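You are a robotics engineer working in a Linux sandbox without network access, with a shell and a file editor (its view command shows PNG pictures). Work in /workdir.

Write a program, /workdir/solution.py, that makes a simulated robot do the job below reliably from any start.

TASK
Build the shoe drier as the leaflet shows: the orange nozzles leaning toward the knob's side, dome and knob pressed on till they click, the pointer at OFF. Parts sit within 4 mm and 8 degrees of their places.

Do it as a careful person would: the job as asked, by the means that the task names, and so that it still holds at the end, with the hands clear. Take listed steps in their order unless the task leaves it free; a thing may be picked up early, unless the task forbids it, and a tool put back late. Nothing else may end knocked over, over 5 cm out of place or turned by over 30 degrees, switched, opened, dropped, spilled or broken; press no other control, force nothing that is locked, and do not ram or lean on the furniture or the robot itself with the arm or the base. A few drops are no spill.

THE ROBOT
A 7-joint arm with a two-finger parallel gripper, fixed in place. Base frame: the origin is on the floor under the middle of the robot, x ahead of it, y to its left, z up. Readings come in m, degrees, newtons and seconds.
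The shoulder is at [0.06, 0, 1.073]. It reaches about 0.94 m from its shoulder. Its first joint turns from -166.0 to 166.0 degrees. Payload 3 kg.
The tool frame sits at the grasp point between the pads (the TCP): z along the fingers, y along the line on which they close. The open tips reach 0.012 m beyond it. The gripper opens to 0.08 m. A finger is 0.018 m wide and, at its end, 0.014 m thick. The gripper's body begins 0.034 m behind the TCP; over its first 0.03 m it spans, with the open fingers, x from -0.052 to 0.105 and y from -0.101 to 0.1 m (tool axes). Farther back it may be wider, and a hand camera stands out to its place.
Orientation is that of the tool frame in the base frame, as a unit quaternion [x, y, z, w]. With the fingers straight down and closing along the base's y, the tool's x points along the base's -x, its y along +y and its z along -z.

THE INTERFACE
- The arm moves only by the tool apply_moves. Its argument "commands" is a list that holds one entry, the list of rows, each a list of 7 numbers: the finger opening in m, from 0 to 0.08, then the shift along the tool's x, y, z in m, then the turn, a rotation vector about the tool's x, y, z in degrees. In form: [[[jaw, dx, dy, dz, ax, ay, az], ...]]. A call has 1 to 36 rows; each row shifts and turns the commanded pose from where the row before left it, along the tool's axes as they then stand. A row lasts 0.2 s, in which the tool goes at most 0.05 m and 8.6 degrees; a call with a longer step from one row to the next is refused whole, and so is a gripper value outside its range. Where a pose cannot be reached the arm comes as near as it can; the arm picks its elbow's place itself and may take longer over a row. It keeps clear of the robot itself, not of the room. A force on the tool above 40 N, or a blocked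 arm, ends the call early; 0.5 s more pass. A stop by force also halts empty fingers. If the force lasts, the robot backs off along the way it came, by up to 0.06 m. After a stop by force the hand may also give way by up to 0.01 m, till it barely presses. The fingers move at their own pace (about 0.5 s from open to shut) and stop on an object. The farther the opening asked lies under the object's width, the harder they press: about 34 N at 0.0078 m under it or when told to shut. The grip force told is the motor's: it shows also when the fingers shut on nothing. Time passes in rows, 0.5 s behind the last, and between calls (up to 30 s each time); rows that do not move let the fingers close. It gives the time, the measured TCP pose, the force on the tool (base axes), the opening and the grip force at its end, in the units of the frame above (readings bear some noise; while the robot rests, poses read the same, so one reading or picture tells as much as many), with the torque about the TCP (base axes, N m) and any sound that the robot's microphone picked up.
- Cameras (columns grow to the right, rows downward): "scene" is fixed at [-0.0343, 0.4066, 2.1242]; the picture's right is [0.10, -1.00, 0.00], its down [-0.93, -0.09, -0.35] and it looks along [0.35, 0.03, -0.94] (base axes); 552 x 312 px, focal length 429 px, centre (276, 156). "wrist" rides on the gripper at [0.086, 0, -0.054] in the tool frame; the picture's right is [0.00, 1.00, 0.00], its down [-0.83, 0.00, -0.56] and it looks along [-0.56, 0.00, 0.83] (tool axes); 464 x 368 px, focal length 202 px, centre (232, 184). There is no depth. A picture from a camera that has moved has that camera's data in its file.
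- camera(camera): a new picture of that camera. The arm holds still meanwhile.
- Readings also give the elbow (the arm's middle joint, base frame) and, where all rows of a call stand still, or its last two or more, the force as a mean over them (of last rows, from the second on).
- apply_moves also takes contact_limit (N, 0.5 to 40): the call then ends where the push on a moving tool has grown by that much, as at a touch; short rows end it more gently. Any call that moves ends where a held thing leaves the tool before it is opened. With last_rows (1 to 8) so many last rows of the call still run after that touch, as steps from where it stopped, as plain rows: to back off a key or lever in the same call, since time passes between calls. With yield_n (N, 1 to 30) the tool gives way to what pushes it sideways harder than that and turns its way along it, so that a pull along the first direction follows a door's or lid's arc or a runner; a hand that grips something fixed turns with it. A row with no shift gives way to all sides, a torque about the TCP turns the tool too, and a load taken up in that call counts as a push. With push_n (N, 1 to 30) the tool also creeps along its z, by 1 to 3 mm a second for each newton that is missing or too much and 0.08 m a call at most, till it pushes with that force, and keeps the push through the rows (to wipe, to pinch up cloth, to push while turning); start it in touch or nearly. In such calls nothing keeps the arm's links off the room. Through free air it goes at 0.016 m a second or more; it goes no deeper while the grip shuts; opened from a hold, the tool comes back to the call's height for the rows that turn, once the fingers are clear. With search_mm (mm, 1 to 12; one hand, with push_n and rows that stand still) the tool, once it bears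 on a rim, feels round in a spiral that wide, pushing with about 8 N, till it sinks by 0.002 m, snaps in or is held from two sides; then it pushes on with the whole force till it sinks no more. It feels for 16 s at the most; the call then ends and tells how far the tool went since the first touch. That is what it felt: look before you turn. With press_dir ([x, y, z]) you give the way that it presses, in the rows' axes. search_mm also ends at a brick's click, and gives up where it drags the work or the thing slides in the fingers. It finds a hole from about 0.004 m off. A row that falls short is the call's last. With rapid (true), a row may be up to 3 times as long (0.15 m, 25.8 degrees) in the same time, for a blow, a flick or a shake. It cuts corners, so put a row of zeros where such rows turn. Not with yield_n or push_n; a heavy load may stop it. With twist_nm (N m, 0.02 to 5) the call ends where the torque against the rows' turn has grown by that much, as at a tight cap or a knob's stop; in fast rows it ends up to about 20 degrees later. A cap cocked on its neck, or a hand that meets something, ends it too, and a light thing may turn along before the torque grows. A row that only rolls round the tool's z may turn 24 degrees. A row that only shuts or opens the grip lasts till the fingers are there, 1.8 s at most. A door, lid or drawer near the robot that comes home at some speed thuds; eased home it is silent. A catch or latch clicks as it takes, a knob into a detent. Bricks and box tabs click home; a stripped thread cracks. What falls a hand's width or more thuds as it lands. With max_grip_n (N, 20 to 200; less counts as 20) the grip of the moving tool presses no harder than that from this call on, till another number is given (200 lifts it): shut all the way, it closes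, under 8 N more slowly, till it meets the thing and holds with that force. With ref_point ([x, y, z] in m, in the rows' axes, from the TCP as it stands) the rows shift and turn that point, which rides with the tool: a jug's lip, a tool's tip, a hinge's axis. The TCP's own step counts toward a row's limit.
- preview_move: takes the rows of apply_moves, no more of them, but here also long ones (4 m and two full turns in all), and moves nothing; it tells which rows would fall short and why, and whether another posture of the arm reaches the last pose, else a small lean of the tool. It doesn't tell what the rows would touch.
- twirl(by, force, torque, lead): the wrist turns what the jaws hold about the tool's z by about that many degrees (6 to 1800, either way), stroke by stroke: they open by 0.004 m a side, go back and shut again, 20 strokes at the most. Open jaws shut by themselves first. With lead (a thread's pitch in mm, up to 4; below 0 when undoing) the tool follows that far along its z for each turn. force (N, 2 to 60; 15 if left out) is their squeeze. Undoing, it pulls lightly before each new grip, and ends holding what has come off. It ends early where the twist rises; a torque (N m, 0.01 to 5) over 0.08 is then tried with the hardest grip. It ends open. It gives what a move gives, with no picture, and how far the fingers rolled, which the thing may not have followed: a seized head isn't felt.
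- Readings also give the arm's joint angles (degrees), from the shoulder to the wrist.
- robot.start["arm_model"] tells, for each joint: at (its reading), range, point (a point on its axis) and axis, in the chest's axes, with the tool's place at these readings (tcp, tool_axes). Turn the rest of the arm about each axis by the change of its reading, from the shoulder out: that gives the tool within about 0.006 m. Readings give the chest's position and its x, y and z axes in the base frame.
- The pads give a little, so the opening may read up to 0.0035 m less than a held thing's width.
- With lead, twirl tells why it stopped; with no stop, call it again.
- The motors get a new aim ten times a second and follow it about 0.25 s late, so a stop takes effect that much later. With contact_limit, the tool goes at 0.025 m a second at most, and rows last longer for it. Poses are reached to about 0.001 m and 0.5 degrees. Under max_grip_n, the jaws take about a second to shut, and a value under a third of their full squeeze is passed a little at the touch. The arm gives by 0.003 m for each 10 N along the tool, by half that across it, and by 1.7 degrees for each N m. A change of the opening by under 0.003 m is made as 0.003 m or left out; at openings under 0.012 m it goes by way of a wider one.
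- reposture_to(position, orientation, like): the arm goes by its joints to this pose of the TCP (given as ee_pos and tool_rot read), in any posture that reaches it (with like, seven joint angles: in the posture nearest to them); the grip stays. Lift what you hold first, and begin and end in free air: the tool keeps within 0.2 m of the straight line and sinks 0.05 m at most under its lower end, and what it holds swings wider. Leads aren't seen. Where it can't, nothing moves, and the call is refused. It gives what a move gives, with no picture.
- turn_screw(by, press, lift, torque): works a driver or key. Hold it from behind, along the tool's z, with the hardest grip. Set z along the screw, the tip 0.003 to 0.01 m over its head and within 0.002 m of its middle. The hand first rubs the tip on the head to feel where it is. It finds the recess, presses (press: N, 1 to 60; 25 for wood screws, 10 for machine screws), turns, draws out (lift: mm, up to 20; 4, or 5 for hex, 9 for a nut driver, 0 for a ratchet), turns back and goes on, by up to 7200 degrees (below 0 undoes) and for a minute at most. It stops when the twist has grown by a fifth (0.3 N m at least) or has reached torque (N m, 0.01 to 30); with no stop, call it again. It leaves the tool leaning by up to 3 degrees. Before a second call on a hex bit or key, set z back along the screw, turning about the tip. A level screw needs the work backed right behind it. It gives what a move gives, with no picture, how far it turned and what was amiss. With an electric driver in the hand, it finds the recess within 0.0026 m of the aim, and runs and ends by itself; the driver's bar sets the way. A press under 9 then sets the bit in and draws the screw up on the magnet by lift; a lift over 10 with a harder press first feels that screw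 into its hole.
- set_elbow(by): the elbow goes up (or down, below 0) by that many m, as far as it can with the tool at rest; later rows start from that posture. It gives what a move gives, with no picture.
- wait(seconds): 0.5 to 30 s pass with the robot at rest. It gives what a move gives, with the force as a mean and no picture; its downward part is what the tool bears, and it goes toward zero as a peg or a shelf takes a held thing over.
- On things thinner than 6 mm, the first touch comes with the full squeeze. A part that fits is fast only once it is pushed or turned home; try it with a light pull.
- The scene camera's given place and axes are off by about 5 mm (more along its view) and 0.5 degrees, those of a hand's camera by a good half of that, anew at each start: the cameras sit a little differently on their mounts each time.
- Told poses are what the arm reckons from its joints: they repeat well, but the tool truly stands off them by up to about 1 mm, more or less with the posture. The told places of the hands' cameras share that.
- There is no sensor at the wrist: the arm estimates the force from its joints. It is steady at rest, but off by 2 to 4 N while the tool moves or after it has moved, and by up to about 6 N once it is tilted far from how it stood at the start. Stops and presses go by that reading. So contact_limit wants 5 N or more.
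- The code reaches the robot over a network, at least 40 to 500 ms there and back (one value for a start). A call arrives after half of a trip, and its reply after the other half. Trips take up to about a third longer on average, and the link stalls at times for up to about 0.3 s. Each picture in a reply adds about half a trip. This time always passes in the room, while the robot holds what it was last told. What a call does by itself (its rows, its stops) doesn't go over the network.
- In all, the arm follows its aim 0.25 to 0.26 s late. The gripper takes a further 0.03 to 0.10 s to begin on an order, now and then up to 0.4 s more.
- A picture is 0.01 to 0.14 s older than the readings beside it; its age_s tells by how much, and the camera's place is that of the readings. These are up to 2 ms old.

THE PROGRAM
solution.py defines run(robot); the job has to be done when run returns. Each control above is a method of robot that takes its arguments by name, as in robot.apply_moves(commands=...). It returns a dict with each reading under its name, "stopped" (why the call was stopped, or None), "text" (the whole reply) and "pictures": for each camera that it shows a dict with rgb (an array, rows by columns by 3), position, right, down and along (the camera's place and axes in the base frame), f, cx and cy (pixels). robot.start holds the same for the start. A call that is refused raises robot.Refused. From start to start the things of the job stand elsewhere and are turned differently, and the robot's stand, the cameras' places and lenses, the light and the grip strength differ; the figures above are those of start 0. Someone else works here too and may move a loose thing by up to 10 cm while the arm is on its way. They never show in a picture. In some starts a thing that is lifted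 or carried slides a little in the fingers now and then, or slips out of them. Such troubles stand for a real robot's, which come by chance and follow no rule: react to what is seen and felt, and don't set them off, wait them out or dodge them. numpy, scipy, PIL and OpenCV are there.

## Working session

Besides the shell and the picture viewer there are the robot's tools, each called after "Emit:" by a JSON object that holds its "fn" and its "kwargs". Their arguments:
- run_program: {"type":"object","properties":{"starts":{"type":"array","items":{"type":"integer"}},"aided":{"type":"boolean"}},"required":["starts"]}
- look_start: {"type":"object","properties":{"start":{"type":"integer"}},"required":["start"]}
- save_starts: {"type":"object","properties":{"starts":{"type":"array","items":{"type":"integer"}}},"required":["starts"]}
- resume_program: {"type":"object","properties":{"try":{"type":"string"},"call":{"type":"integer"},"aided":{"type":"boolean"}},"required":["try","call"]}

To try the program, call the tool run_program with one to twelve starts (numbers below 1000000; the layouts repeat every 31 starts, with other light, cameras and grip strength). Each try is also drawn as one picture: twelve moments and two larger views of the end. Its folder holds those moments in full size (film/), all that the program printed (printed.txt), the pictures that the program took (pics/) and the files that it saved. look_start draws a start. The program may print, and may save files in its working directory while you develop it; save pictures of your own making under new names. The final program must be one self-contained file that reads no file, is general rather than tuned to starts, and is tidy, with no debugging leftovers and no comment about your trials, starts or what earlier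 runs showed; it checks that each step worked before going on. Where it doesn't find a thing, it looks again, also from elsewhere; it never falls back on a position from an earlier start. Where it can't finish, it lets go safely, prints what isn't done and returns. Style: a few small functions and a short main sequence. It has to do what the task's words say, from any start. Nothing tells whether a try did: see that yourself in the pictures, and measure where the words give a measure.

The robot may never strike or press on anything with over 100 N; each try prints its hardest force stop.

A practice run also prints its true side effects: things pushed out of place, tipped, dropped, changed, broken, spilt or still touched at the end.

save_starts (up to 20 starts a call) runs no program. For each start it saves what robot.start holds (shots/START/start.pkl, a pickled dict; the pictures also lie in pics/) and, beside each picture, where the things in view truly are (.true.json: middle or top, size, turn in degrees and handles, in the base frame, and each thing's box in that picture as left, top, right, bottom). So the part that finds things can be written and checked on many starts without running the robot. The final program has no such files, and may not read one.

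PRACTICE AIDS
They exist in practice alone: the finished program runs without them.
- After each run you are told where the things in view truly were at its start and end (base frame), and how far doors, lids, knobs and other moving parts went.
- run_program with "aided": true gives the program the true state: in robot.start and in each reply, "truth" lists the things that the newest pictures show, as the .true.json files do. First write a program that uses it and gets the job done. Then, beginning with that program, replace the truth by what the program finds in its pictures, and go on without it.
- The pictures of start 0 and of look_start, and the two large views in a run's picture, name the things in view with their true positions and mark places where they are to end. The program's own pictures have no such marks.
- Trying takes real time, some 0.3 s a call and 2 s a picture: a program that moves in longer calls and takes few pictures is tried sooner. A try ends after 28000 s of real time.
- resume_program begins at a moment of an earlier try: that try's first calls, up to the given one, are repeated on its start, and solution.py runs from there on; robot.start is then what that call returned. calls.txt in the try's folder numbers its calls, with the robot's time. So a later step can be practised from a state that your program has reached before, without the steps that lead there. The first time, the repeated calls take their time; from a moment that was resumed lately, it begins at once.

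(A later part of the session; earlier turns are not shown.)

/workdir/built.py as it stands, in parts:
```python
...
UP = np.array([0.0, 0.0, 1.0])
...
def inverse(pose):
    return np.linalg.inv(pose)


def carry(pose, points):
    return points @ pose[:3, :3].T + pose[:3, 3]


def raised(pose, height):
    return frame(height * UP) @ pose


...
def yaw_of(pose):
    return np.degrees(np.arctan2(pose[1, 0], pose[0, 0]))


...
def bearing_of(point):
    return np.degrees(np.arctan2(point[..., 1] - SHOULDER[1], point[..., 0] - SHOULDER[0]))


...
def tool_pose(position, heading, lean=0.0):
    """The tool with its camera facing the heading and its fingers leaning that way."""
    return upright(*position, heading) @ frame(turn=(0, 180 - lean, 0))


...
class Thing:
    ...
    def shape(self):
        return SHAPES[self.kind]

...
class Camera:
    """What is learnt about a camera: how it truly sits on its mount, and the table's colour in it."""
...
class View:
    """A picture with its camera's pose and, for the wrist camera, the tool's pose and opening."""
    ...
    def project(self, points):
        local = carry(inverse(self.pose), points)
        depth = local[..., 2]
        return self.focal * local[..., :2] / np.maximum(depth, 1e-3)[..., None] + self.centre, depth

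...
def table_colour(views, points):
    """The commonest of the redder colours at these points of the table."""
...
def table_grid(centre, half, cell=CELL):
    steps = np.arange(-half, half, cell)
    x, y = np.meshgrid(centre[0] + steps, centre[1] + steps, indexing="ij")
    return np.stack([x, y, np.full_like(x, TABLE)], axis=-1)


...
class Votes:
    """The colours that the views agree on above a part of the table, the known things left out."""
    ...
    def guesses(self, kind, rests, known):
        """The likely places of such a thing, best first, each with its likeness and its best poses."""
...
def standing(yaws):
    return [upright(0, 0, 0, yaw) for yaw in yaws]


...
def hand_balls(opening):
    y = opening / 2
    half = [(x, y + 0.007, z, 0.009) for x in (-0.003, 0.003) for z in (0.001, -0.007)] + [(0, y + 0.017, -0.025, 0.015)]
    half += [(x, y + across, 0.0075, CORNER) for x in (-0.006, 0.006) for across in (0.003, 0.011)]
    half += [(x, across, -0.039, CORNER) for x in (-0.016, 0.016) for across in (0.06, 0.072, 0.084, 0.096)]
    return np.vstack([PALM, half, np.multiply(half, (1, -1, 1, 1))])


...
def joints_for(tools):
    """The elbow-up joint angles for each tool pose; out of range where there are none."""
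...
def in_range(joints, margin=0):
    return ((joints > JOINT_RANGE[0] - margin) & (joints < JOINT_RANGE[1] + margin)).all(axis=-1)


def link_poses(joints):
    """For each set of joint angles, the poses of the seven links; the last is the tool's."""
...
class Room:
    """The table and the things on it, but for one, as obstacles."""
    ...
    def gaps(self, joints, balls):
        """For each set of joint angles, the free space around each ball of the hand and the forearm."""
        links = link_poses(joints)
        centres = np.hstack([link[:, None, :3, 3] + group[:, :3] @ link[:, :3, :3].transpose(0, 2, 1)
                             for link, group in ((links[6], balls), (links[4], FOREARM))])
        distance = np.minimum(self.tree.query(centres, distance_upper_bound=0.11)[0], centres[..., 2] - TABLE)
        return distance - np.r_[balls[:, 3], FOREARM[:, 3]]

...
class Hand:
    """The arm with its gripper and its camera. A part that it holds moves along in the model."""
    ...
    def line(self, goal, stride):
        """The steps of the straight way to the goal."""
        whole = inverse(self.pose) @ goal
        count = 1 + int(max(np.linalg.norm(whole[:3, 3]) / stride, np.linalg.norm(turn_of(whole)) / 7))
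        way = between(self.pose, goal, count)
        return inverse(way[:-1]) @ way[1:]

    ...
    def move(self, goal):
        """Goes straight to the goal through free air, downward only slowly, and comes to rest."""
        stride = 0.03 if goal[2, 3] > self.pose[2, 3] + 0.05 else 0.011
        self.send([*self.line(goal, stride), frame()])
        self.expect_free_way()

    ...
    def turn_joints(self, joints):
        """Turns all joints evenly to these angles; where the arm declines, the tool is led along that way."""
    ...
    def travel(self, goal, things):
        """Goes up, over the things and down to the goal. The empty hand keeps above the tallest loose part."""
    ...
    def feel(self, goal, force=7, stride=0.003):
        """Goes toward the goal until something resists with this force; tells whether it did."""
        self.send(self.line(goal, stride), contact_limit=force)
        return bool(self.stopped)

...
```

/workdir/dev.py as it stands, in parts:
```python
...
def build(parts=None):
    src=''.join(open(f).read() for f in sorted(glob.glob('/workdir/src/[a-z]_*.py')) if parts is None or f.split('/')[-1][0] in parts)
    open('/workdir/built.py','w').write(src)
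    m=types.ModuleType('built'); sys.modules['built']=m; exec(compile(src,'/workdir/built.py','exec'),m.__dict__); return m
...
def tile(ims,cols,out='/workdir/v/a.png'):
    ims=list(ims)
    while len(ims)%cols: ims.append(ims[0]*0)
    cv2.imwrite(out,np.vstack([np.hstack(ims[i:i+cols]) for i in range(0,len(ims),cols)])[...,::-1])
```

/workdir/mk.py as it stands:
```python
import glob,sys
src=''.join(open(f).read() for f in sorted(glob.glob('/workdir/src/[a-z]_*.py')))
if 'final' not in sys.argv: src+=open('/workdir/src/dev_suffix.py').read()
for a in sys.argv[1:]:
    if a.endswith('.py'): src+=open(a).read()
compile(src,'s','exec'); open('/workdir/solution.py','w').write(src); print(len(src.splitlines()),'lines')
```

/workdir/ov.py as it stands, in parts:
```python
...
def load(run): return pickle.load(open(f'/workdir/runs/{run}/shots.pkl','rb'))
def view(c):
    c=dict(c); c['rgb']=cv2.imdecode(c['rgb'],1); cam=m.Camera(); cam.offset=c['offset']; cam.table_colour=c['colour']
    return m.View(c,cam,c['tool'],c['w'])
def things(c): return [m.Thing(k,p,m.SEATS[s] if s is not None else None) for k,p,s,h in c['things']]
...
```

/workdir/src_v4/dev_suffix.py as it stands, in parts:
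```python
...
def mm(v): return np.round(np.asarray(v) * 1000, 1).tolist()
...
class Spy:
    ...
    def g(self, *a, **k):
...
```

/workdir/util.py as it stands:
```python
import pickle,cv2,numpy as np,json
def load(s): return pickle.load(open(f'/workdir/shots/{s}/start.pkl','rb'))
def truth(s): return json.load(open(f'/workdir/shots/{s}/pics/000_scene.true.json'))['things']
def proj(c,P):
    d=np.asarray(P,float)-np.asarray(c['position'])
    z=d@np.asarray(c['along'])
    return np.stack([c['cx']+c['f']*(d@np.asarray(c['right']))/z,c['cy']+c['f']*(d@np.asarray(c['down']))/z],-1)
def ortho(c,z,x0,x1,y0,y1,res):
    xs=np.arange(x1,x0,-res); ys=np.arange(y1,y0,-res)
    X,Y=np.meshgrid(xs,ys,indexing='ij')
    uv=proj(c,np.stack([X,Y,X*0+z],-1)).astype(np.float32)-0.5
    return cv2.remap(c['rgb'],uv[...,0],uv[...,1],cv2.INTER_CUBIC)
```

View /workdir/v/a.png

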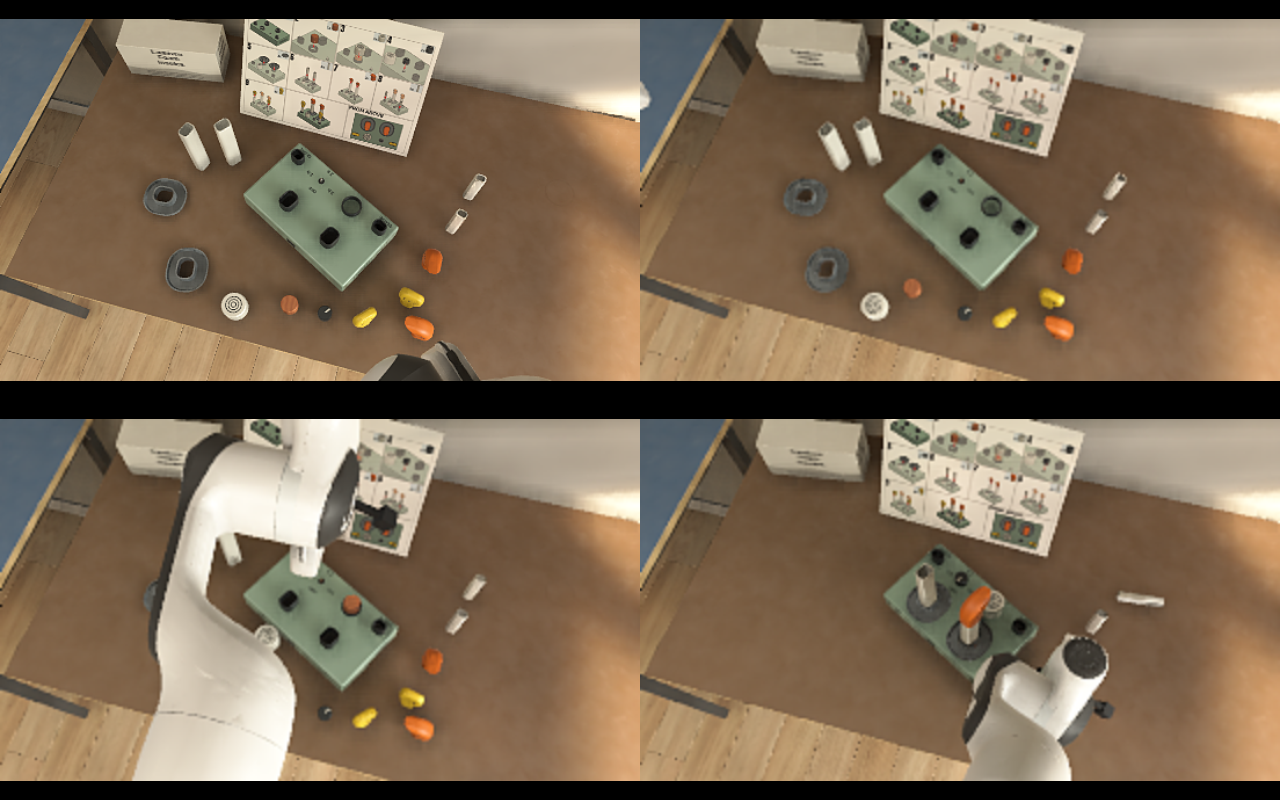

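```bash
cd /workdir && cat > x_hand.py <<'E'

def run(robot):
    hand = Hand(robot); out = []
    for j in [[45, 5, 0, 75, 0, 20, r] for r in (0, -90, -180, 90)] + [[45, 0, 0, 90, 90, 90, r] for r in (90, 0, -90)] + [[45, 0, 0, 90, -90, 90, r] for r in (-90,0)]:
        j = np.array(j, float)
        for jj in np.linspace(hand.joints, j, 4)[1:]:
            try: hand.turn_joints(jj)
            except Trouble as e: print(e)
        print(hand.joints)
        out.append((robot.camera(camera='scene')['pictures']['scene'], hand.pose, hand.joints))
    pickle.dump(out, open('hand.pkl', 'wb'))
E
python mk.py x_hand.py
```

```text
1657 lines
```

Emit:
{"fn": "run_program", "kwargs": {"starts": [0], "aided": true}}

```text
start 0: the program ran to its end; ended at 50 s after 36 calls; force stops 0; side effects: none; picture: runs/027_start0/film.png
truly, at the start (base frame, m): drier base middle [0.561, 0.499, 0.779], turned -134.0 degrees; cedar plug middle [0.579, 0.34, 0.755], turned 134.0 degrees; drip collar middle [0.307, 0.573, 0.751], turned -167.0 degrees; long air duct middle [0.381, 0.301, 0.82], turned 48.0 degrees; shoe nozzle middle [0.702, 0.281, 0.771], turned -8.0 degrees; short air duct middle [0.63, 0.304, 0.79], turned -33.0 degrees; glove nozzle middle [0.465, 0.292, 0.775], turned -15.0 degrees; drip collar middle [0.265, 0.762, 0.751], turned 132.0 degrees; long air duct middle [0.095, 0.718, 0.82], turned -72.0 degrees; shoe nozzle middle [0.635, 0.157, 0.771], turned 100.0 degrees; short air duct middle [0.775, 0.472, 0.79], turned -47.0 degrees; glove nozzle middle [0.7, 0.106, 0.775], turned 24.0 degrees; vent dome middle [0.198, 0.488, 0.758], turned 150.0 degrees; timer knob middle [0.596, 0.257, 0.75], turned -137.0 degrees
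truly, at the end (base frame, m): drier base middle [0.561, 0.499, 0.779], turned -134.0 degrees; cedar plug middle [0.579, 0.34, 0.755], turned 134.0 degrees; drip collar middle [0.307, 0.573, 0.751], turned -167.0 degrees; long air duct middle [0.381, 0.301, 0.82], turned 48.0 degrees; short air duct middle [0.63, 0.304, 0.79], turned -33.0 degrees; glove nozzle middle [0.465, 0.292, 0.775], turned -15.0 degrees; drip collar middle [0.265, 0.762, 0.751], turned 132.0 degrees; long air duct middle [0.095, 0.718, 0.82], turned -72.0 degrees; short air duct middle [0.775, 0.472, 0.79], turned -47.0 degrees; glove nozzle middle [0.7, 0.106, 0.775], turned 24.0 degrees; vent dome middle [0.198, 0.488, 0.758], turned 150.0 degrees; timer knob middle [0.596, 0.257, 0.75], turned -137.0 degrees
[36.6, 5.0, 8.9, 75.1, -2.3, 20.2, 1.4]
[41.3, 5.0, 4.0, 74.9, -1.3, 20.2, -89.2]
[44.3, 4.9, 0.7, 75.1, -0.2, 20.1, -180.0]
[45.1, 5.0, 0.0, 75.1, 0.5, 19.8, 89.8]
[38.9, 0.0, 6.1, 90.0, 90.1, 90.1, 90.0]
[38.1, -0.1, 7.0, 90.0, 89.9, 89.8, 0.1]
[37.3, 0.0, 7.7, 90.1, 90.3, 90.0, -90.3]
[35.1, -0.1, 9.9, 90.2, -90.0, 89.7, -90.1]
[34.5, 0.1, 10.6, 89.9, -90.0, 90.1, 0.1]
```

```bash
cd /workdir && export OMP_NUM_THREADS=1 && cat > t_hand.py <<'E'
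from dev import *
m=build('abcdef')
ims=[]
for pic,pose,J in pickle.load(open('runs/027_start0/hand.pkl','rb')):
    v=m.View(pic,m.Camera()); s=2
    im=cv2.resize(v.rgb.astype(np.uint8),None,fx=s,fy=s,interpolation=cv2.INTER_CUBIC)
    L=m.link_poses(np.array([J],float)); mask=np.zeros(im.shape[:2],np.uint8)
    for F,B in ((pose,m.hand_balls(.08)),(L[4][0],m.FOREARM)):
        u,d=v.project(m.carry(F,B[:,:3]))
        for (a,b),r in zip((u+.5)*s,B[:,3]*v.focal/d*s): cv2.circle(mask,(int(a),int(b)),int(r),1,-1)
    cs,_=cv2.findContours(mask,cv2.RETR_LIST,cv2.CHAIN_APPROX_NONE); cv2.drawContours(im,cs,-1,(0,255,255),1)
    o=m.carry(pose,np.array([0,0,-.12])); 
    for k,c in ((0,(255,0,0)),(1,(0,255,0))):
        u=(v.project(np.array([o,o+.05*pose[:3,k]]))[0]*s).astype(int); cv2.line(im,tuple(u[0].tolist()),tuple(u[1].tolist()),c,1)
    c=(v.project(o)[0]*s).astype(int); im=np.pad(im,((200,200),(200,200),(0,0)))
    ims.append(im[c[1]+10:c[1]+390,c[0]+10:c[0]+390])
tile(ims,3)
E
python t_hand.py
```

```text
Traceback (most recent call last):
  File "/workdir/t_hand.py", line 17, in <module>
    tile(ims,3)
    ~~~~^^^^^^^
  File "/workdir/dev.py", line 23, in tile
    cv2.imwrite(out,np.vstack([np.hstack(ims[i:i+cols]) for i in range(0,len(ims),cols)])[...,::-1])
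                               ~~~~~~~~~^^^^^^^^^^^^^^^
ValueError: all the input array dimensions except for the concatenation axis must match exactly, but along dimension 0, the array at index 0 has size 0 and the array at index 1 has size 380
```

View /workdir/v/a.png

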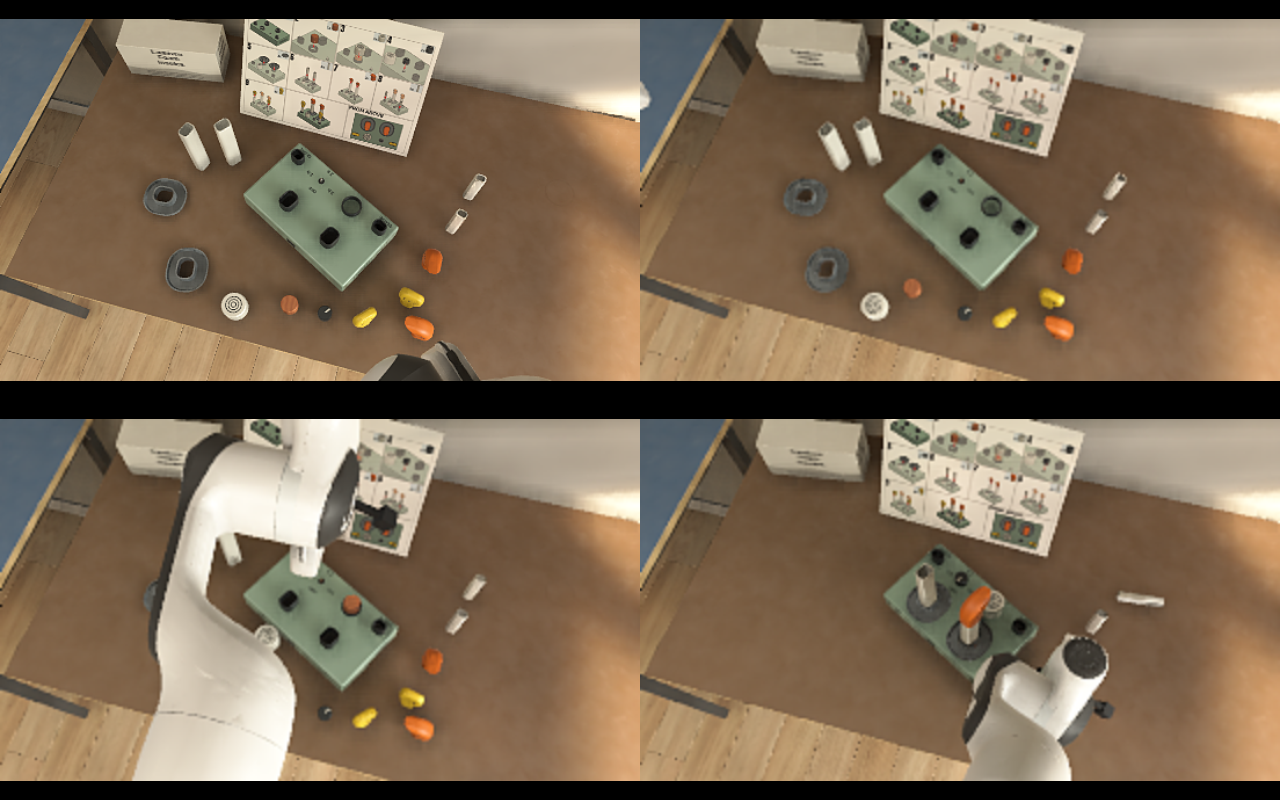

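```bash
cd /workdir && export OMP_NUM_THREADS=1 && sed -i 's/^    c=(v.project(o).*/    pass/; s/^    ims.append(im\[c.*/    ims.append(cv2.resize(im,None,fx=.4,fy=.4,interpolation=cv2.INTER_AREA))/' t_hand.py && python t_hand.py
```

```text
(no output)
```

View /workdir/v/a.png

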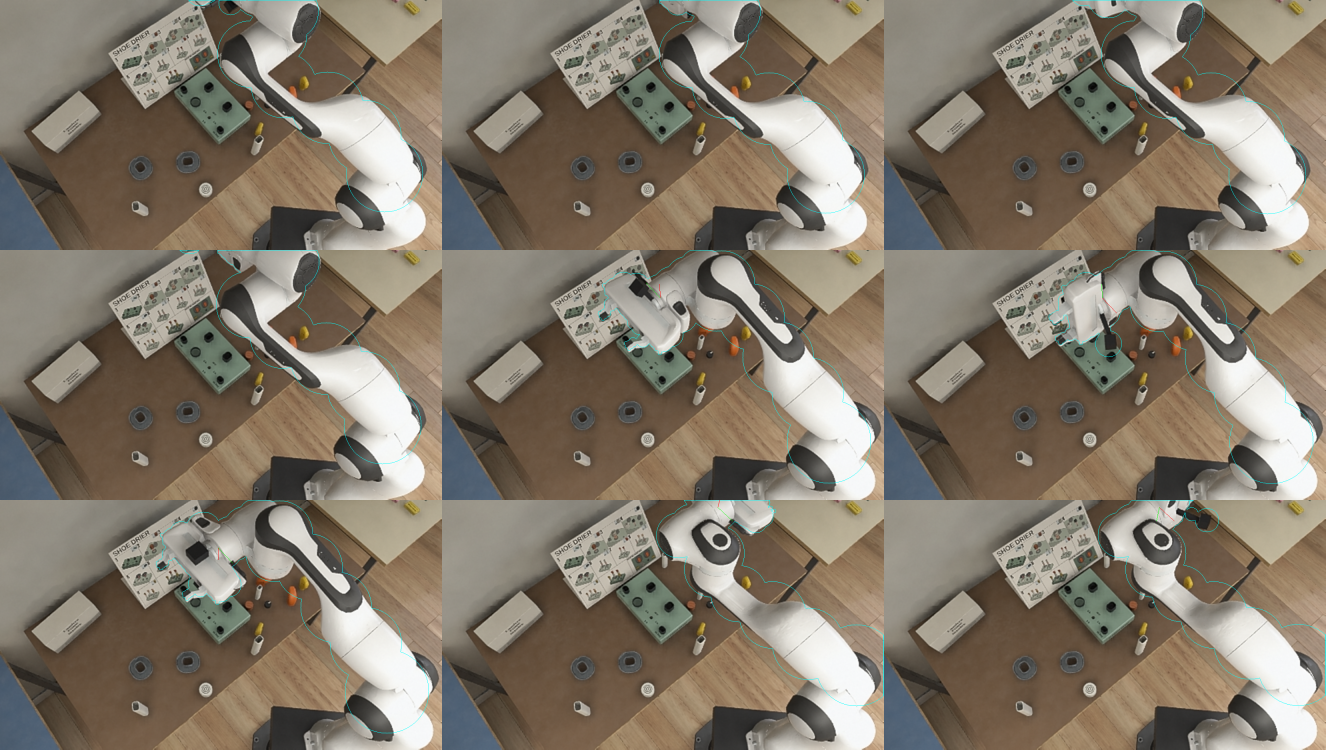

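```bash
cd /workdir && export OMP_NUM_THREADS=1 && sed -i "s/s=2/s=4/; s/^    ims.append(cv2.resize.*/    ims.append(im[0:560,700:1300])/; s/^tile(ims,3)/tile(ims[4:7],3)/" t_hand.py && python t_hand.py
```

```text
(no output)
```

View /workdir/v/a.png

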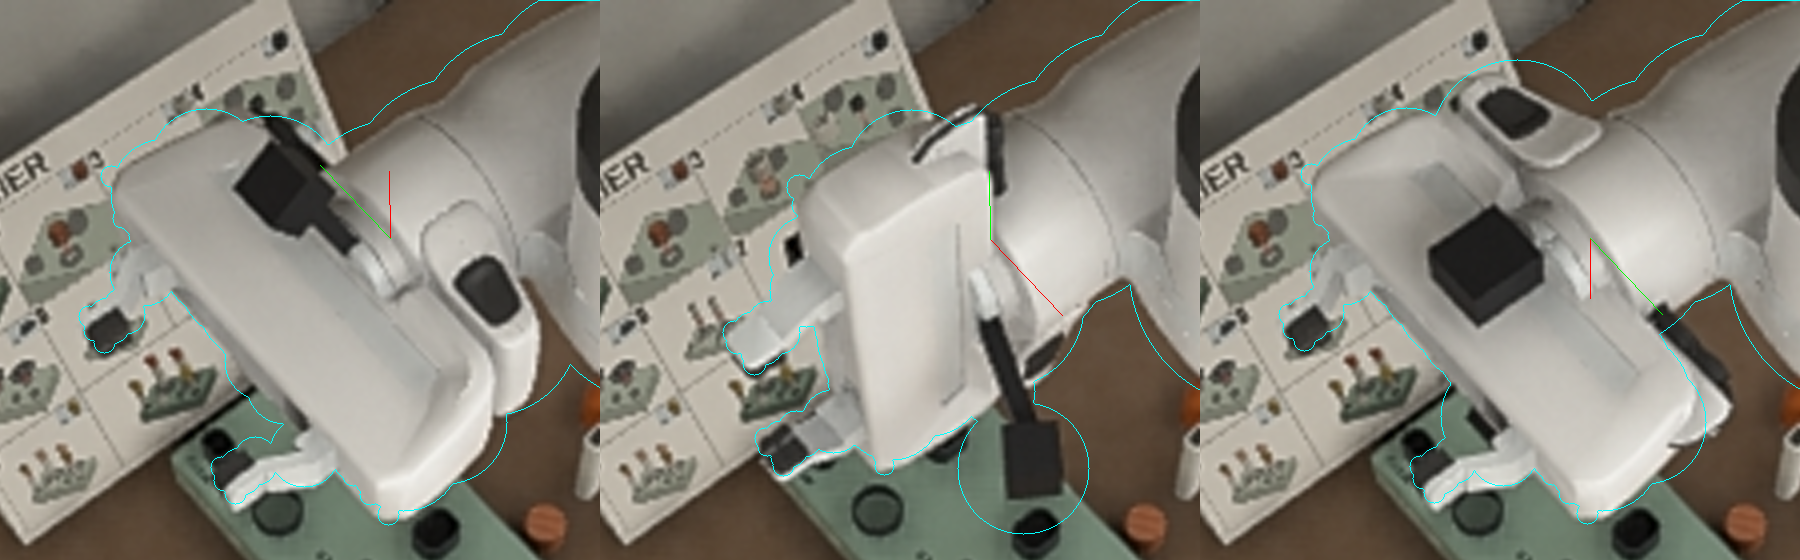

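```bash
cd /workdir && cat > x_probe.py <<'E'

def run(robot):
    hand = Hand(robot); hand.opening = 0.03
    duct = np.array([0.095, 0.718, 0.8996]); b = bearing_of(duct)
    for phi in (180, 160, 200, 135, 225, 110, 250, 45, -45):
        res = []
        for r in (0.115, 0.1, 0.085, 0.07):
            for b2 in (b, b + 40, b - 40):
                way = np.array([np.cos(np.radians(b2)), np.sin(np.radians(b2)), 0])
                tool = tool_pose(duct - r * way + 0.03 * UP, b2 + phi)
                if in_range(joints_for(tool[None]))[0]: break
            hand.travel(tool, [])
            hand.move(raised(tool, -0.03 - (0.02 if abs(abs(phi) - 180) < 50 else 0)))
            hit = hand.feel(raised(tool, -0.17), 5, 0.005)
            p = carry(inverse(hand.pose), duct); res.append((mm(p), hit))
            hand.move(tool)
            if hit and p[2] > -0.09: break
        print(phi, res)
E
python mk.py x_probe.py
```

```text
1664 lines
```

Emit:
{"fn": "run_program", "kwargs": {"starts": [0], "aided": true}}

```text
start 0: the program ran to its end; ended at 448 s after 204 calls; force stops 0; side effects: none; picture: runs/028_start0/film.png
truly, at the start (base frame, m): drier base middle [0.561, 0.499, 0.779], turned -134.0 degrees; cedar plug middle [0.579, 0.34, 0.755], turned 134.0 degrees; drip collar middle [0.307, 0.573, 0.751], turned -167.0 degrees; long air duct middle [0.381, 0.301, 0.82], turned 48.0 degrees; shoe nozzle middle [0.702, 0.281, 0.771], turned -8.0 degrees; short air duct middle [0.63, 0.304, 0.79], turned -33.0 degrees; glove nozzle middle [0.465, 0.292, 0.775], turned -15.0 degrees; drip collar middle [0.265, 0.762, 0.751], turned 132.0 degrees; long air duct middle [0.095, 0.718, 0.82], turned -72.0 degrees; shoe nozzle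 middle [0.635, 0.157, 0.771], turned 100.0 degrees; short air duct middle [0.775, 0.472, 0.79], turned -47.0 degrees; glove nozzle middle [0.7, 0.106, 0.775], turned 24.0 degrees; vent dome middle [0.198, 0.488, 0.758], turned 150.0 degrees; timer knob middle [0.596, 0.257, 0.75], turned -137.0 degrees
truly, at the end (base frame, m): drier base middle [0.561, 0.499, 0.779], turned -134.0 degrees; cedar plug middle [0.579, 0.34, 0.755], turned 134.0 degrees; drip collar middle [0.307, 0.573, 0.751], turned -167.0 degrees; long air duct middle [0.381, 0.301, 0.82], turned 48.0 degrees; shoe nozzle middle [0.702, 0.281, 0.771], turned -8.0 degrees; short air duct middle [0.63, 0.304, 0.79], turned -33.0 degrees; glove nozzle middle [0.465, 0.292, 0.775], turned -15.0 degrees; drip collar middle [0.265, 0.762, 0.751], turned 132.0 degrees; long air duct middle [0.12, 0.637, 0.753], turned -128.0 degrees; shoe nozzle middle [0.635, 0.157, 0.771], turned 100.0 degrees; short air duct middle [0.775, 0.472, 0.79], turned -47.0 degrees; glove nozzle middle [0.7, 0.106, 0.775], turned 24.0 degrees; vent dome middle [0.198, 0.488, 0.758], turned 150.0 degrees; timer knob middle [0.596, 0.257, 0.75], turned -137.0 degrees
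180 [([115.1, 0.9, -138.9], False), ([99.1, 1.7, -50.4], True)]
160 [([108.0, -38.5, -140.1], False), ([95.0, -34.4, -139.0], False), ([79.7, -28.9, -140.5], False), ([65.8, -23.8, -140.0], False)]
200 [([107.2, 40.2, -141.3], False), ([93.4, 34.9, -140.9], False), ([79.3, 29.8, -139.7], False), ([65.3, 23.8, -62.3], True)]
135 [([82.3, -81.6, -140.0], False), ([70.9, -69.2, -122.9], True), ([59.5, -60.8, -120.8], True), ([49.2, -49.9, -120.9], True)]
225 [([81.3, 81.0, -140.7], False), ([70.7, 70.4, -125.2], True), ([60.8, 59.3, -122.5], True), ([49.6, 47.9, -120.6], True)]
110 [([39.2, -107.6, -138.8], False), ([33.5, -93.4, -139.5], False), ([29.0, -79.5, -139.9], False), ([23.6, -65.0, -121.9], True)]
250 [([39.9, 107.8, -140.1], False), ([33.6, 93.1, -139.3], False), ([28.4, 79.9, -138.5], False), ([24.7, 64.8, -138.3], False)]
45 [([-80.8, -81.3, -120.4], True), ([-70.3, -69.7, -121.0], True), ([-59.3, -59.3, -120.5], True), ([-49.7, -48.9, -120.4], True)]
-45 [([-80.8, 81.4, -139.5], False), ([-69.4, 69.0, -123.4], True), ([-58.9, 58.9, -120.9], True), ([-49.6, 48.1, -120.9], True)]
```

```bash
cd /workdir && sed -i 's/for phi in (180.*/for phi in (0, 15, -15, 35, -35, 55, -55):/; s/for r in (0.115, 0.1, 0.085, 0.07)/for r in (0.125, 0.112, 0.1, 0.088, 0.076)/; s/if hit and p\[2\] > -0.09: break/if hit: break/; s/- (0.02 if abs(abs(phi) - 180) < 50 else 0)/- 0.04/' x_probe.py && python mk.py x_probe.py
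```

```text
1664 lines
```

Emit:
{"fn": "run_program", "kwargs": {"starts": [0], "aided": true}}

```text
start 0: the program ran to its end; ended at 435 s after 210 calls; force stops 0; side effects: none; picture: runs/029_start0/film.png
truly, at the start (base frame, m): drier base middle [0.561, 0.499, 0.779], turned -134.0 degrees; cedar plug middle [0.579, 0.34, 0.755], turned 134.0 degrees; drip collar middle [0.307, 0.573, 0.751], turned -167.0 degrees; long air duct middle [0.381, 0.301, 0.82], turned 48.0 degrees; shoe nozzle middle [0.702, 0.281, 0.771], turned -8.0 degrees; short air duct middle [0.63, 0.304, 0.79], turned -33.0 degrees; glove nozzle middle [0.465, 0.292, 0.775], turned -15.0 degrees; drip collar middle [0.265, 0.762, 0.751], turned 132.0 degrees; long air duct middle [0.095, 0.718, 0.82], turned -72.0 degrees; shoe nozzle middle [0.635, 0.157, 0.771], turned 100.0 degrees; short air duct middle [0.775, 0.472, 0.79], turned -47.0 degrees; glove nozzle middle [0.7, 0.106, 0.775], turned 24.0 degrees; vent dome middle [0.198, 0.488, 0.758], turned 150.0 degrees; timer knob middle [0.596, 0.257, 0.75], turned -137.0 degrees
truly, at the end (base frame, m): drier base middle [0.561, 0.499, 0.779], turned -134.0 degrees; cedar plug middle [0.579, 0.34, 0.755], turned 134.0 degrees; drip collar middle [0.307, 0.573, 0.751], turned -167.0 degrees; long air duct middle [0.381, 0.301, 0.82], turned 48.0 degrees; shoe nozzle middle [0.702, 0.281, 0.771], turned -8.0 degrees; short air duct middle [0.63, 0.304, 0.79], turned -33.0 degrees; glove nozzle middle [0.465, 0.292, 0.775], turned -15.0 degrees; drip collar middle [0.265, 0.762, 0.751], turned 132.0 degrees; long air duct middle [0.096, 0.718, 0.82], turned -71.0 degrees; shoe nozzle middle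 [0.635, 0.157, 0.771], turned 100.0 degrees; short air duct middle [0.775, 0.472, 0.79], turned -47.0 degrees; glove nozzle middle [0.7, 0.106, 0.775], turned 24.0 degrees; vent dome middle [0.198, 0.488, 0.758], turned 150.0 degrees; timer knob middle [0.596, 0.257, 0.75], turned -137.0 degrees
0 [([-123.8, 1.3, -140.6], False), ([-111.3, 0.0, -140.1], False), ([-99.0, 0.3, -140.4], False), ([-87.5, -0.1, -140.4], False), ([-76.2, 0.3, -139.6], False)]
15 [([-120.6, -33.3, -139.6], False), ([-108.4, -30.5, -139.6], False), ([-95.8, -25.2, -140.4], False), ([-84.6, -23.5, -140.6], False), ([-73.9, -19.7, -140.7], False)]
-15 [([-120.6, 32.0, -140.1], False), ([-109.0, 28.6, -140.5], False), ([-96.5, 26.1, -140.0], False), ([-86.2, 23.0, -140.3], False), ([-73.3, 20.6, -140.4], False)]
35 [([-101.5, -72.0, -140.4], False), ([-91.5, -64.0, -140.7], False), ([-81.5, -57.7, -140.4], False), ([-71.9, -50.3, -140.3], False), ([-62.1, -43.3, -140.2], False)]
-35 [([-102.2, 71.6, -139.6], False), ([-90.3, 63.4, -140.2], False), ([-82.0, 56.6, -140.4], False), ([-71.7, 49.8, -140.6], False), ([-61.9, 44.6, -140.9], False)]
55 [([-71.6, -101.4, -140.6], False), ([-64.0, -90.9, -140.5], False), ([-57.4, -81.7, -141.1], False), ([-50.7, -72.4, -139.5], False), ([-43.6, -61.3, -140.3], False)]
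-55 [([-72.2, 102.1, -140.4], False), ([-63.4, 91.2, -140.5], False), ([-58.6, 81.9, -141.0], False), ([-50.0, 72.4, -140.5], False), ([-43.9, 62.1, -140.6], False)]
```

```bash
cd /workdir && export OMP_NUM_THREADS=1 OPENBLAS_NUM_THREADS=1 && sed -n 176,190p runs/024_start9/log.txt | cut -c1-900; sed -n 281,388p runs/025_start104/log.txt | grep -n "shot\|survey\|TRUTH" | cut -c1-200 | head -40
```

```text
   #120 shot 29
     fit dome d[0.2, -0.1, 0.5] r[0.5, 0.3, -0.2] a0.77
  = survey base [426.7, 434.3, 740.0] y-37.3 t0.0; leaflet [663.7, 752.5, 741.9] y-47.3 t0.0; shoe nozzle [804.7, 267.2, 740.0] y133.3 t0.0; shoe nozzle [582.9, 285.8, 740.1] y-67.0 t0.0; glove nozzle [645.0, 138.6, 740.3] y25.5 t0.0; glove nozzle [526.7, 161.2, 740.2] y35.7 t0.0; long duct [271.7, 725.3, 740.0] y119.2 t0.0; long duct [194.4, 616.8, 740.7] y67.8 t0.0; collar [423.8, 710.9, 740.4] y-8.8 t0.0; collar [20.4, 653.1, 739.8] y116.7 t0.0; short duct [660.8, 347.5, 740.1] y-16.0 t0.0; short duct [677.6, 276.2, 740.2] y-7.9 t0.0; knob [412.3, 305.6, 740.0] y-38.5 t0.0 | cam [0.4, -0.5, 4.0] [-0.18  0.15 -0.22] bare 547
> next_move 
> approach knob
   #121 rep t205.3 [408.0, 401.3, 1039.6] F[-0.8, 0.9, 0.0] w0.0544    [46.8, -6.7, -0.3, 136.2, 26.6, 37.1, 99.6]  
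   #122 rep t206.7 [412.4, 304.7, 1030.6] F[-2.8, 1.1, -0.8] w0.0544    [43.5, -19.5, -0.2, 155.3, 53.7, 16.7, 108.5]  
   #123 app t211.6 [411.8, 305.2, 801.8] F[-0.5, -0.7, 1.1] w0.0444      
 > inspect knob
   #124 shot 30
     settle knob a0.64 d[0.1, -0.6, -0.1] r[0.0, -0.0, 2.2]
  = approach True strain 8.8 lean 36 w 0.0288
> take knob
   #125 app t212.8 [412.1, 303.7, 798.9] F[-6.4, -1.8, 19.1] w0.044      
   #126 app t213.8 [412.1, 303.4, 798.8] F[-0.8, -0.4, 0.2] w0.0444 {'contact_limit': 8}  CL   
7:> survey 
12:   #178 shot 42
15:   #181 shot 43
19:   #185 shot 44
22:   #188 shot 45
25:   #191 shot 46
28:   #194 shot 47
31:   #197 shot 48
34:   #200 shot 49
37:   #203 shot 50
38:  !! survey the drier's base was not found
42:> survey 
46:   #209 shot 51
49:   #212 shot 52
53:   #216 shot 53
56:   #219 shot 54
59:   #222 shot 55
62:   #225 shot 56
65:   #228 shot 57
68:   #231 shot 58
71:   #234 shot 59
72:  !! survey the drier's base was not found
76:> survey 
81:   #241 shot 60
84:   #244 shot 61
87:   #247 shot 62
90:   #250 shot 63
93:   #253 shot 64
96:   #256 shot 65
99:   #259 shot 66
103:   #263 shot 67
106:   #266 shot 68
```

```bash
cd /workdir && export OMP_NUM_THREADS=1 OPENBLAS_NUM_THREADS=1 && cat > t_x.py <<'E'
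from ov import *
def show(run,i):
    S=load(run); c=S[i]; T=things(c); tool=m.raised(c['tool'],-.003); J=m.joints_for(tool[None]); L=m.link_poses(J)
    print(run,i,c['name'],J.round(0),tool[:3,3].round(3))
    room=m.Room([t for t in T if t.kind!='knob']); B=m.hand_balls(c['w']); A=np.vstack([B,m.FOREARM])
    for dz in (0,-.02,-.042):
        J=m.joints_for(m.raised(tool,dz)[None]); g=room.gaps(J,B)[0]; print(J.round(0),[(A[k].round(3).tolist(),g[k].round(4)) for k in np.argsort(g)[:3]])
    print([ (t['name'],t['centre'],t['tilt']) for t in c['truth']])
show('024_start9',30)
E
python t_x.py; python ov.py 024_start9 30,-30 1 2; cp v/a.png v/b.png;  python ov.py 025_start104 42,43,44,45,46,47,48,49,50 0.9 3
```

```text
024_start9 30 inspect knob [[ 43.  20.   0. 140. 132.  19.  26.]] [0.412 0.305 0.799]
[[ 43.  20.   0. 140. 132.  19.  26.]] [([0.006, 0.033, 0.008, 0.005], np.float64(0.0026)), ([0.006, 0.025, 0.008, 0.005], np.float64(0.0039)), ([0.003, 0.029, 0.001, 0.009], np.float64(0.0061))]
[[ 42.  23.   0. 138. 135.  20.  22.]] [([0.006, 0.033, 0.008, 0.005], np.float64(0.0007)), ([0.006, 0.025, 0.008, 0.005], np.float64(0.0024)), ([0.003, 0.029, 0.001, 0.009], np.float64(0.0034))]
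[[ 41.  27.   0. 137. 138.  22.  19.]] [([0.006, 0.033, 0.008, 0.005], np.float64(0.0009)), ([-0.006, -0.033, 0.008, 0.005], np.float64(0.0022)), ([-0.006, -0.025, 0.008, 0.005], np.float64(0.0022))]
[('drier base', [0.427, 0.435, 0.779], 0), ('cedar plug', [0.36, 0.421, 0.811], 0), ('drip collar', [0.425, 0.711, 0.751], 0), ('long air duct', [0.272, 0.726, 0.82], 0), ('shoe nozzle', [0.572, 0.282, 0.771], 0), ('short air duct', [0.662, 0.348, 0.79], 0), ('glove nozzle', [0.527, 0.162, 0.775], 0), ('drip collar', [0.022, 0.653, 0.751], 0), ('long air duct', [0.195, 0.618, 0.82], 0), ('shoe nozzle', [0.814, 0.276, 0.771], 0), ('short air duct', [0.679, 0.278, 0.79], 0), ('glove nozzle', [0.646, 0.14, 0.775], 0), ('vent dome', [0.36, 0.421, 0.814], 0), ('timer knob', [0.413, 0.306, 0.75], 0)]
```

View /workdir/v/b.png

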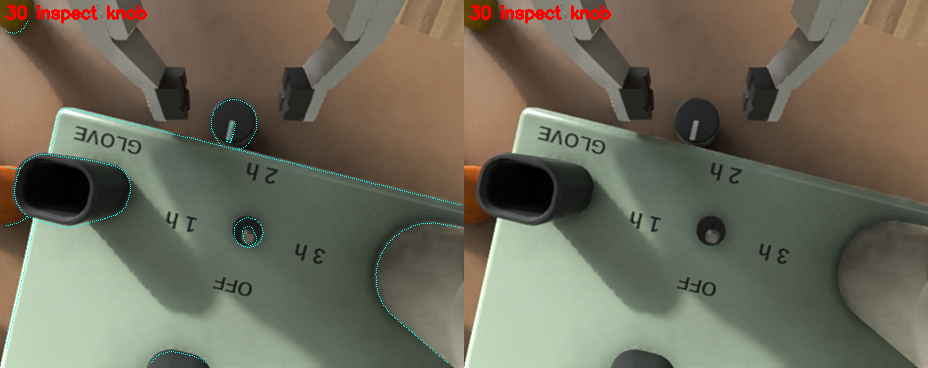

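View /workdir/v/a.png

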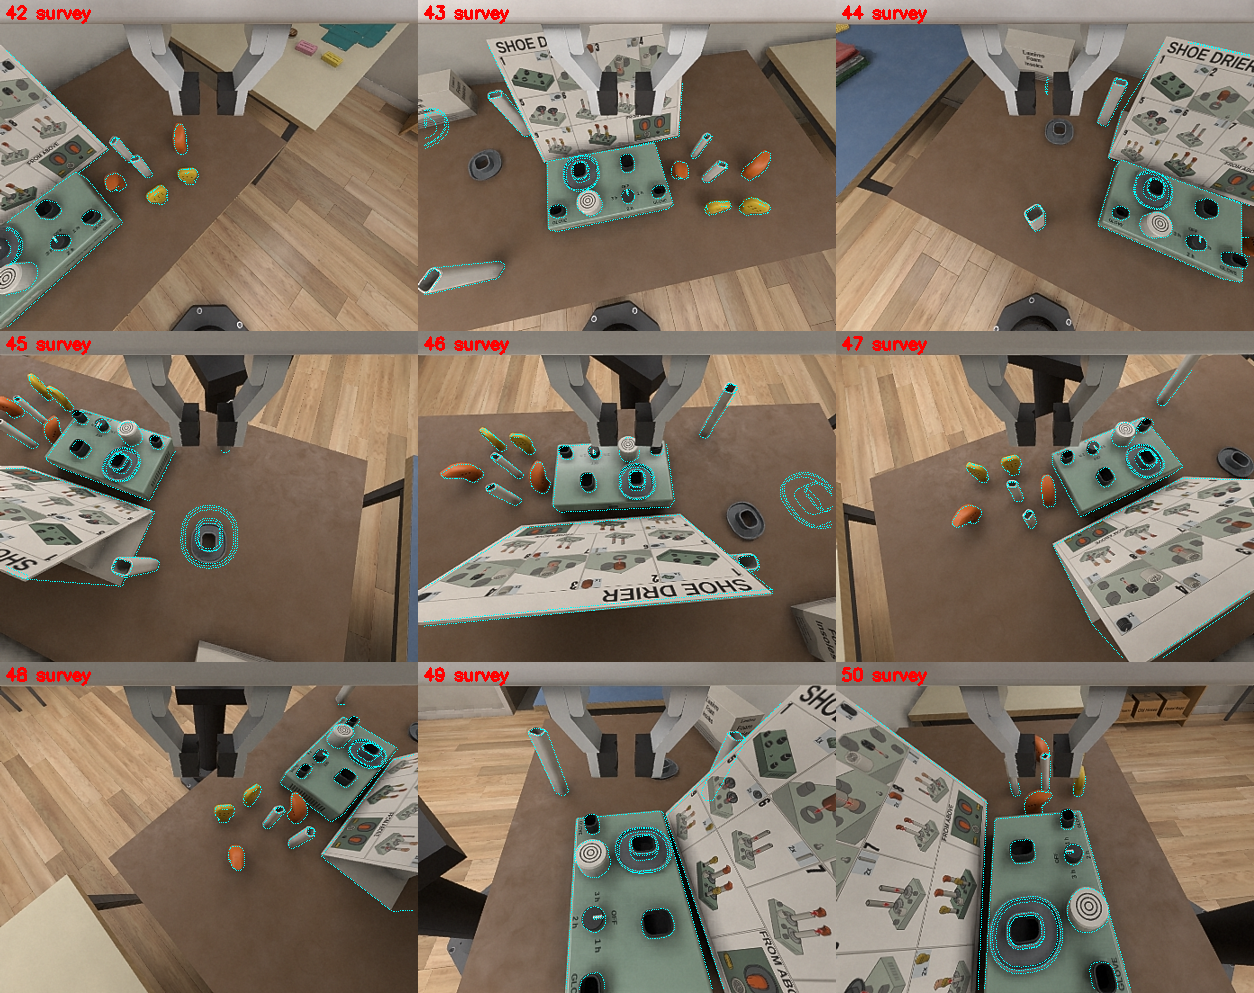

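```bash
cd /workdir && export OMP_NUM_THREADS=1 OPENBLAS_NUM_THREADS=1 && cat > t_x.py <<'E'
from ov import *
import itertools
S=load('025_start104')
for first in (0,33,42,51,60):
    if not S[first]['name'].startswith('survey'): print(first,S[first]['name']); continue
    V=[view(c) for c in S[first:first+9]]; cam=V[-1].camera
    for v in V: v.camera=cam
    place=np.array([.534,.385,.78]); cam.table_colour=m.table_colour(V,m.table_grid(place,.3,.01))
    print(first,cam.table_colour.round(2),[(round(float(l),2),p[0][:2,3].round(3).tolist(),round(m.yaw_of(p[0]))) for l,p in itertools.islice(m.Votes(V,place,.35).guesses('base',m.standing(range(0,180,4)),[]),4)])
E
python t_x.py; cat t_find2.py t_plan2.py
```

```text
0 [ 4.54  0.2  -0.19] [(0.38, [0.536, 0.387], 136), (0.21, [0.608, 0.375], 52), (0.18, [0.52, 0.455], 40)]
33 line_up knob
42 [ 4.53  0.2  -0.19] [(0.25, [0.612, 0.367], 44), (0.25, [0.536, 0.383], 136), (0.07, [0.516, 0.451], 36)]
51 [ 4.5   0.2  -0.19] [(0.23, [0.608, 0.367], 52), (0.23, [0.536, 0.387], 136), (0.19, [0.608, 0.315], 136), (0.07, [0.516, 0.463], 0)]
60 [ 4.52  0.21 -0.2 ] [(0.27, [0.536, 0.383], 136), (0.26, [0.604, 0.371], 52), (0.06, [0.52, 0.451], 40)]
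"""t_find2.py RUN[:first] ... : the survey's finder on saved shots"""
from ov import *
import time
def truths(S):
    seen=[]
    for s in S:
        for t in s['truth'] or []:
            if t['name'] in NAMES and not any(t['name']==o['name'] and np.linalg.norm(np.subtract(t['centre'],o['centre']))<.004 for o in seen): seen.append(t)
    return seen
def survey(S,seats=(),fresh=True):
    cam=m.Camera(); V=[]
    for c in S:
        c=dict(c)
        if c['rgb'].ndim<3: c['rgb']=cv2.imdecode(c['rgb'],1)
        V.append(m.View(c,cam,c['tool'],c['w']))
    if not fresh: cam.offset=S[-1]['offset']
    tr=truths(S); place=np.array([t for t in tr if t['name']=='drier base'][0]['centre'])
    job=m.Job.__new__(m.Job); job.things=m.assembly(m.frame(place-(0,0,.039)),seats)
    def look(place):
        cam.table_colour=m.table_colour(V,m.table_grid(place,.3,.01)); return V
    job.look_around=look; job.survey(); return job,V,tr
def one(arg):
    run,_,first=arg.partition(':'); S=load(run); S=S[int(first):][:9] if first else S[-9:]
    t0=time.time(); job,V,tr=survey(S); out=[f'{arg} t{time.time()-t0:.0f}']; left=list(job.things)
    for t in tr:
        k=NAMES[t['name']]; c=[x for x in left if x.kind==k]
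        b=min(c,key=lambda x:np.linalg.norm(x.middle-t['centre']),default=None)
        d=np.linalg.norm(b.middle-t['centre']) if b else 9
        if d<.03:
            left.remove(b); tilt=np.degrees(np.arccos(np.clip(b.pose[2,2],-1,1)))
            if k not in('leaflet','base'):
                a=m.agreement(b,m.best_views(V,b.middle,5),job.things)
                if d>.004 or abs(tilt-t['tilt']%180)>4 or t['tilt']>3 or a<.6: out.append(f'   {k} d{d*1000:.1f} tilt {tilt:.0f}/{t["tilt"]} a{a:.2f}'+(' BAD' if d>.004 or abs(tilt-t['tilt']%180)>4 else ''))
        else: out.append(f'   MISSED {k} {t["centre"]} tilt {t["tilt"]}')
    for x in left: out.append(f'   FALSE {x.kind} {np.round(x.middle,3)} tilt {np.degrees(np.arccos(np.clip(x.pose[2,2],-1,1))):.0f} a{m.agreement(x,m.best_views(V,x.middle,5),job.things):.2f}')
    pickle.dump([(t.kind,t.pose) for t in job.things],open(f'/workdir/v/{run}.pkl','wb'))
    return '\n'.join(out)
if __name__=='__main__':
    import multiprocessing as mp
    with mp.Pool(2) as p:
        for l in p.imap(one,sys.argv[1:]): print(l,flush=True)
from dev import *
import time
from util import truth
m=build('abcdef')
def layout(l):
    T=[]
    for st in (l,l+31,l+62):
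        try: T.append({'truth':truth(st)})
        except Exception: pass
    for st,f in surveys().items():
        if st%31==l: T+=pickle.load(open(f,'rb'))
    T=true_things(m,T); T.sort(key=lambda t:t.kind!='base'); return T
def bare_of(T):
    grid=m.table_grid(T[0].pose[:3,3],.7,.016); among=m.Delaunay(np.vstack([t.corners[:,:2] for t in T]))
    return grid[(among.find_simplex(grid[...,:2])>=0)&(abs(m.reach_of(grid)-.57)<.16)]
class FakeHand(m.Hand):
    def __init__(s): s.pose=m.tool_pose(np.array([.387,.1375,1.1]),0); s.part=None; s.width=s.opening=.05; s.notes=''
    def move(s,g): s.pose=g
    def swing(s,g): s.pose=g
    def go(s,g,T):
        try: s.travel(g,T)
        except m.Trouble: s.notes+=' NOWAY'+('c' if s.part else 'e'); s.pose=g
def play(T,line):
    job=m.Job.__new__(m.Job); job.things=T; job.bare=bare_of(T); job.clearings=0; job.looked_ahead=False; h=FakeHand()
    def tl(mv): 
        l=np.degrees(np.arcsin((mv.part.pose@mv.take)[2,0])); return f'{mv.strain:.0f}'+(f'/{l:.0f}' if abs(l)>12 else '')
    for _ in range(40):
        if not m.empty_seats(T): break
        try: mv=job.next_move()
        except m.Trouble as e: return line+' TROUBLE '+str(e)
        p=mv.part
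        if not mv.seat: line+=f' [{"F " if p.fallen else ""}{p.kind} {tl(mv)} w{mv.width*1000:.0f}]'
        elif mv.strain>3: line+=f' {p.kind}:{tl(mv)}'
        h.width=h.opening=mv.opening; h.go(m.raised(p.pose@mv.take,m.HOVER),T)
        h.hold(p,m.raised(p.pose,m.HOVER)); h.width=mv.width; h.opening=0
        h.go(m.raised(mv.goal@mv.leave,.055 if mv.seat else m.HOVER),T); h.part=None
        p.pose,p.seat=mv.goal,mv.seat
        if not p.fallen and not p.seat: p.pose=m.upright(*p.pose[:2,3],m.TABLE,m.yaw_of(p.pose))
        line+=h.notes; h.notes=''
    for sh in (0,8,-8,20,-20):
        for pose in m.survey_poses(T[0].middle,sh,1.08): h.go(pose,T)
    h.go(FakeHand().pose,T)
    return line+h.notes
def one(l):
    t0=time.time(); T=layout(l)
    return play(T,f'{l} n{len(T)}')+f' t{time.time()-t0:.0f}'
if __name__=='__main__':
    import multiprocessing as mp
    with mp.Pool(2) as p:
        for l in p.imap(one,[int(a) for a in sys.argv[1:]] or range(31)): print(l,flush=True)
```

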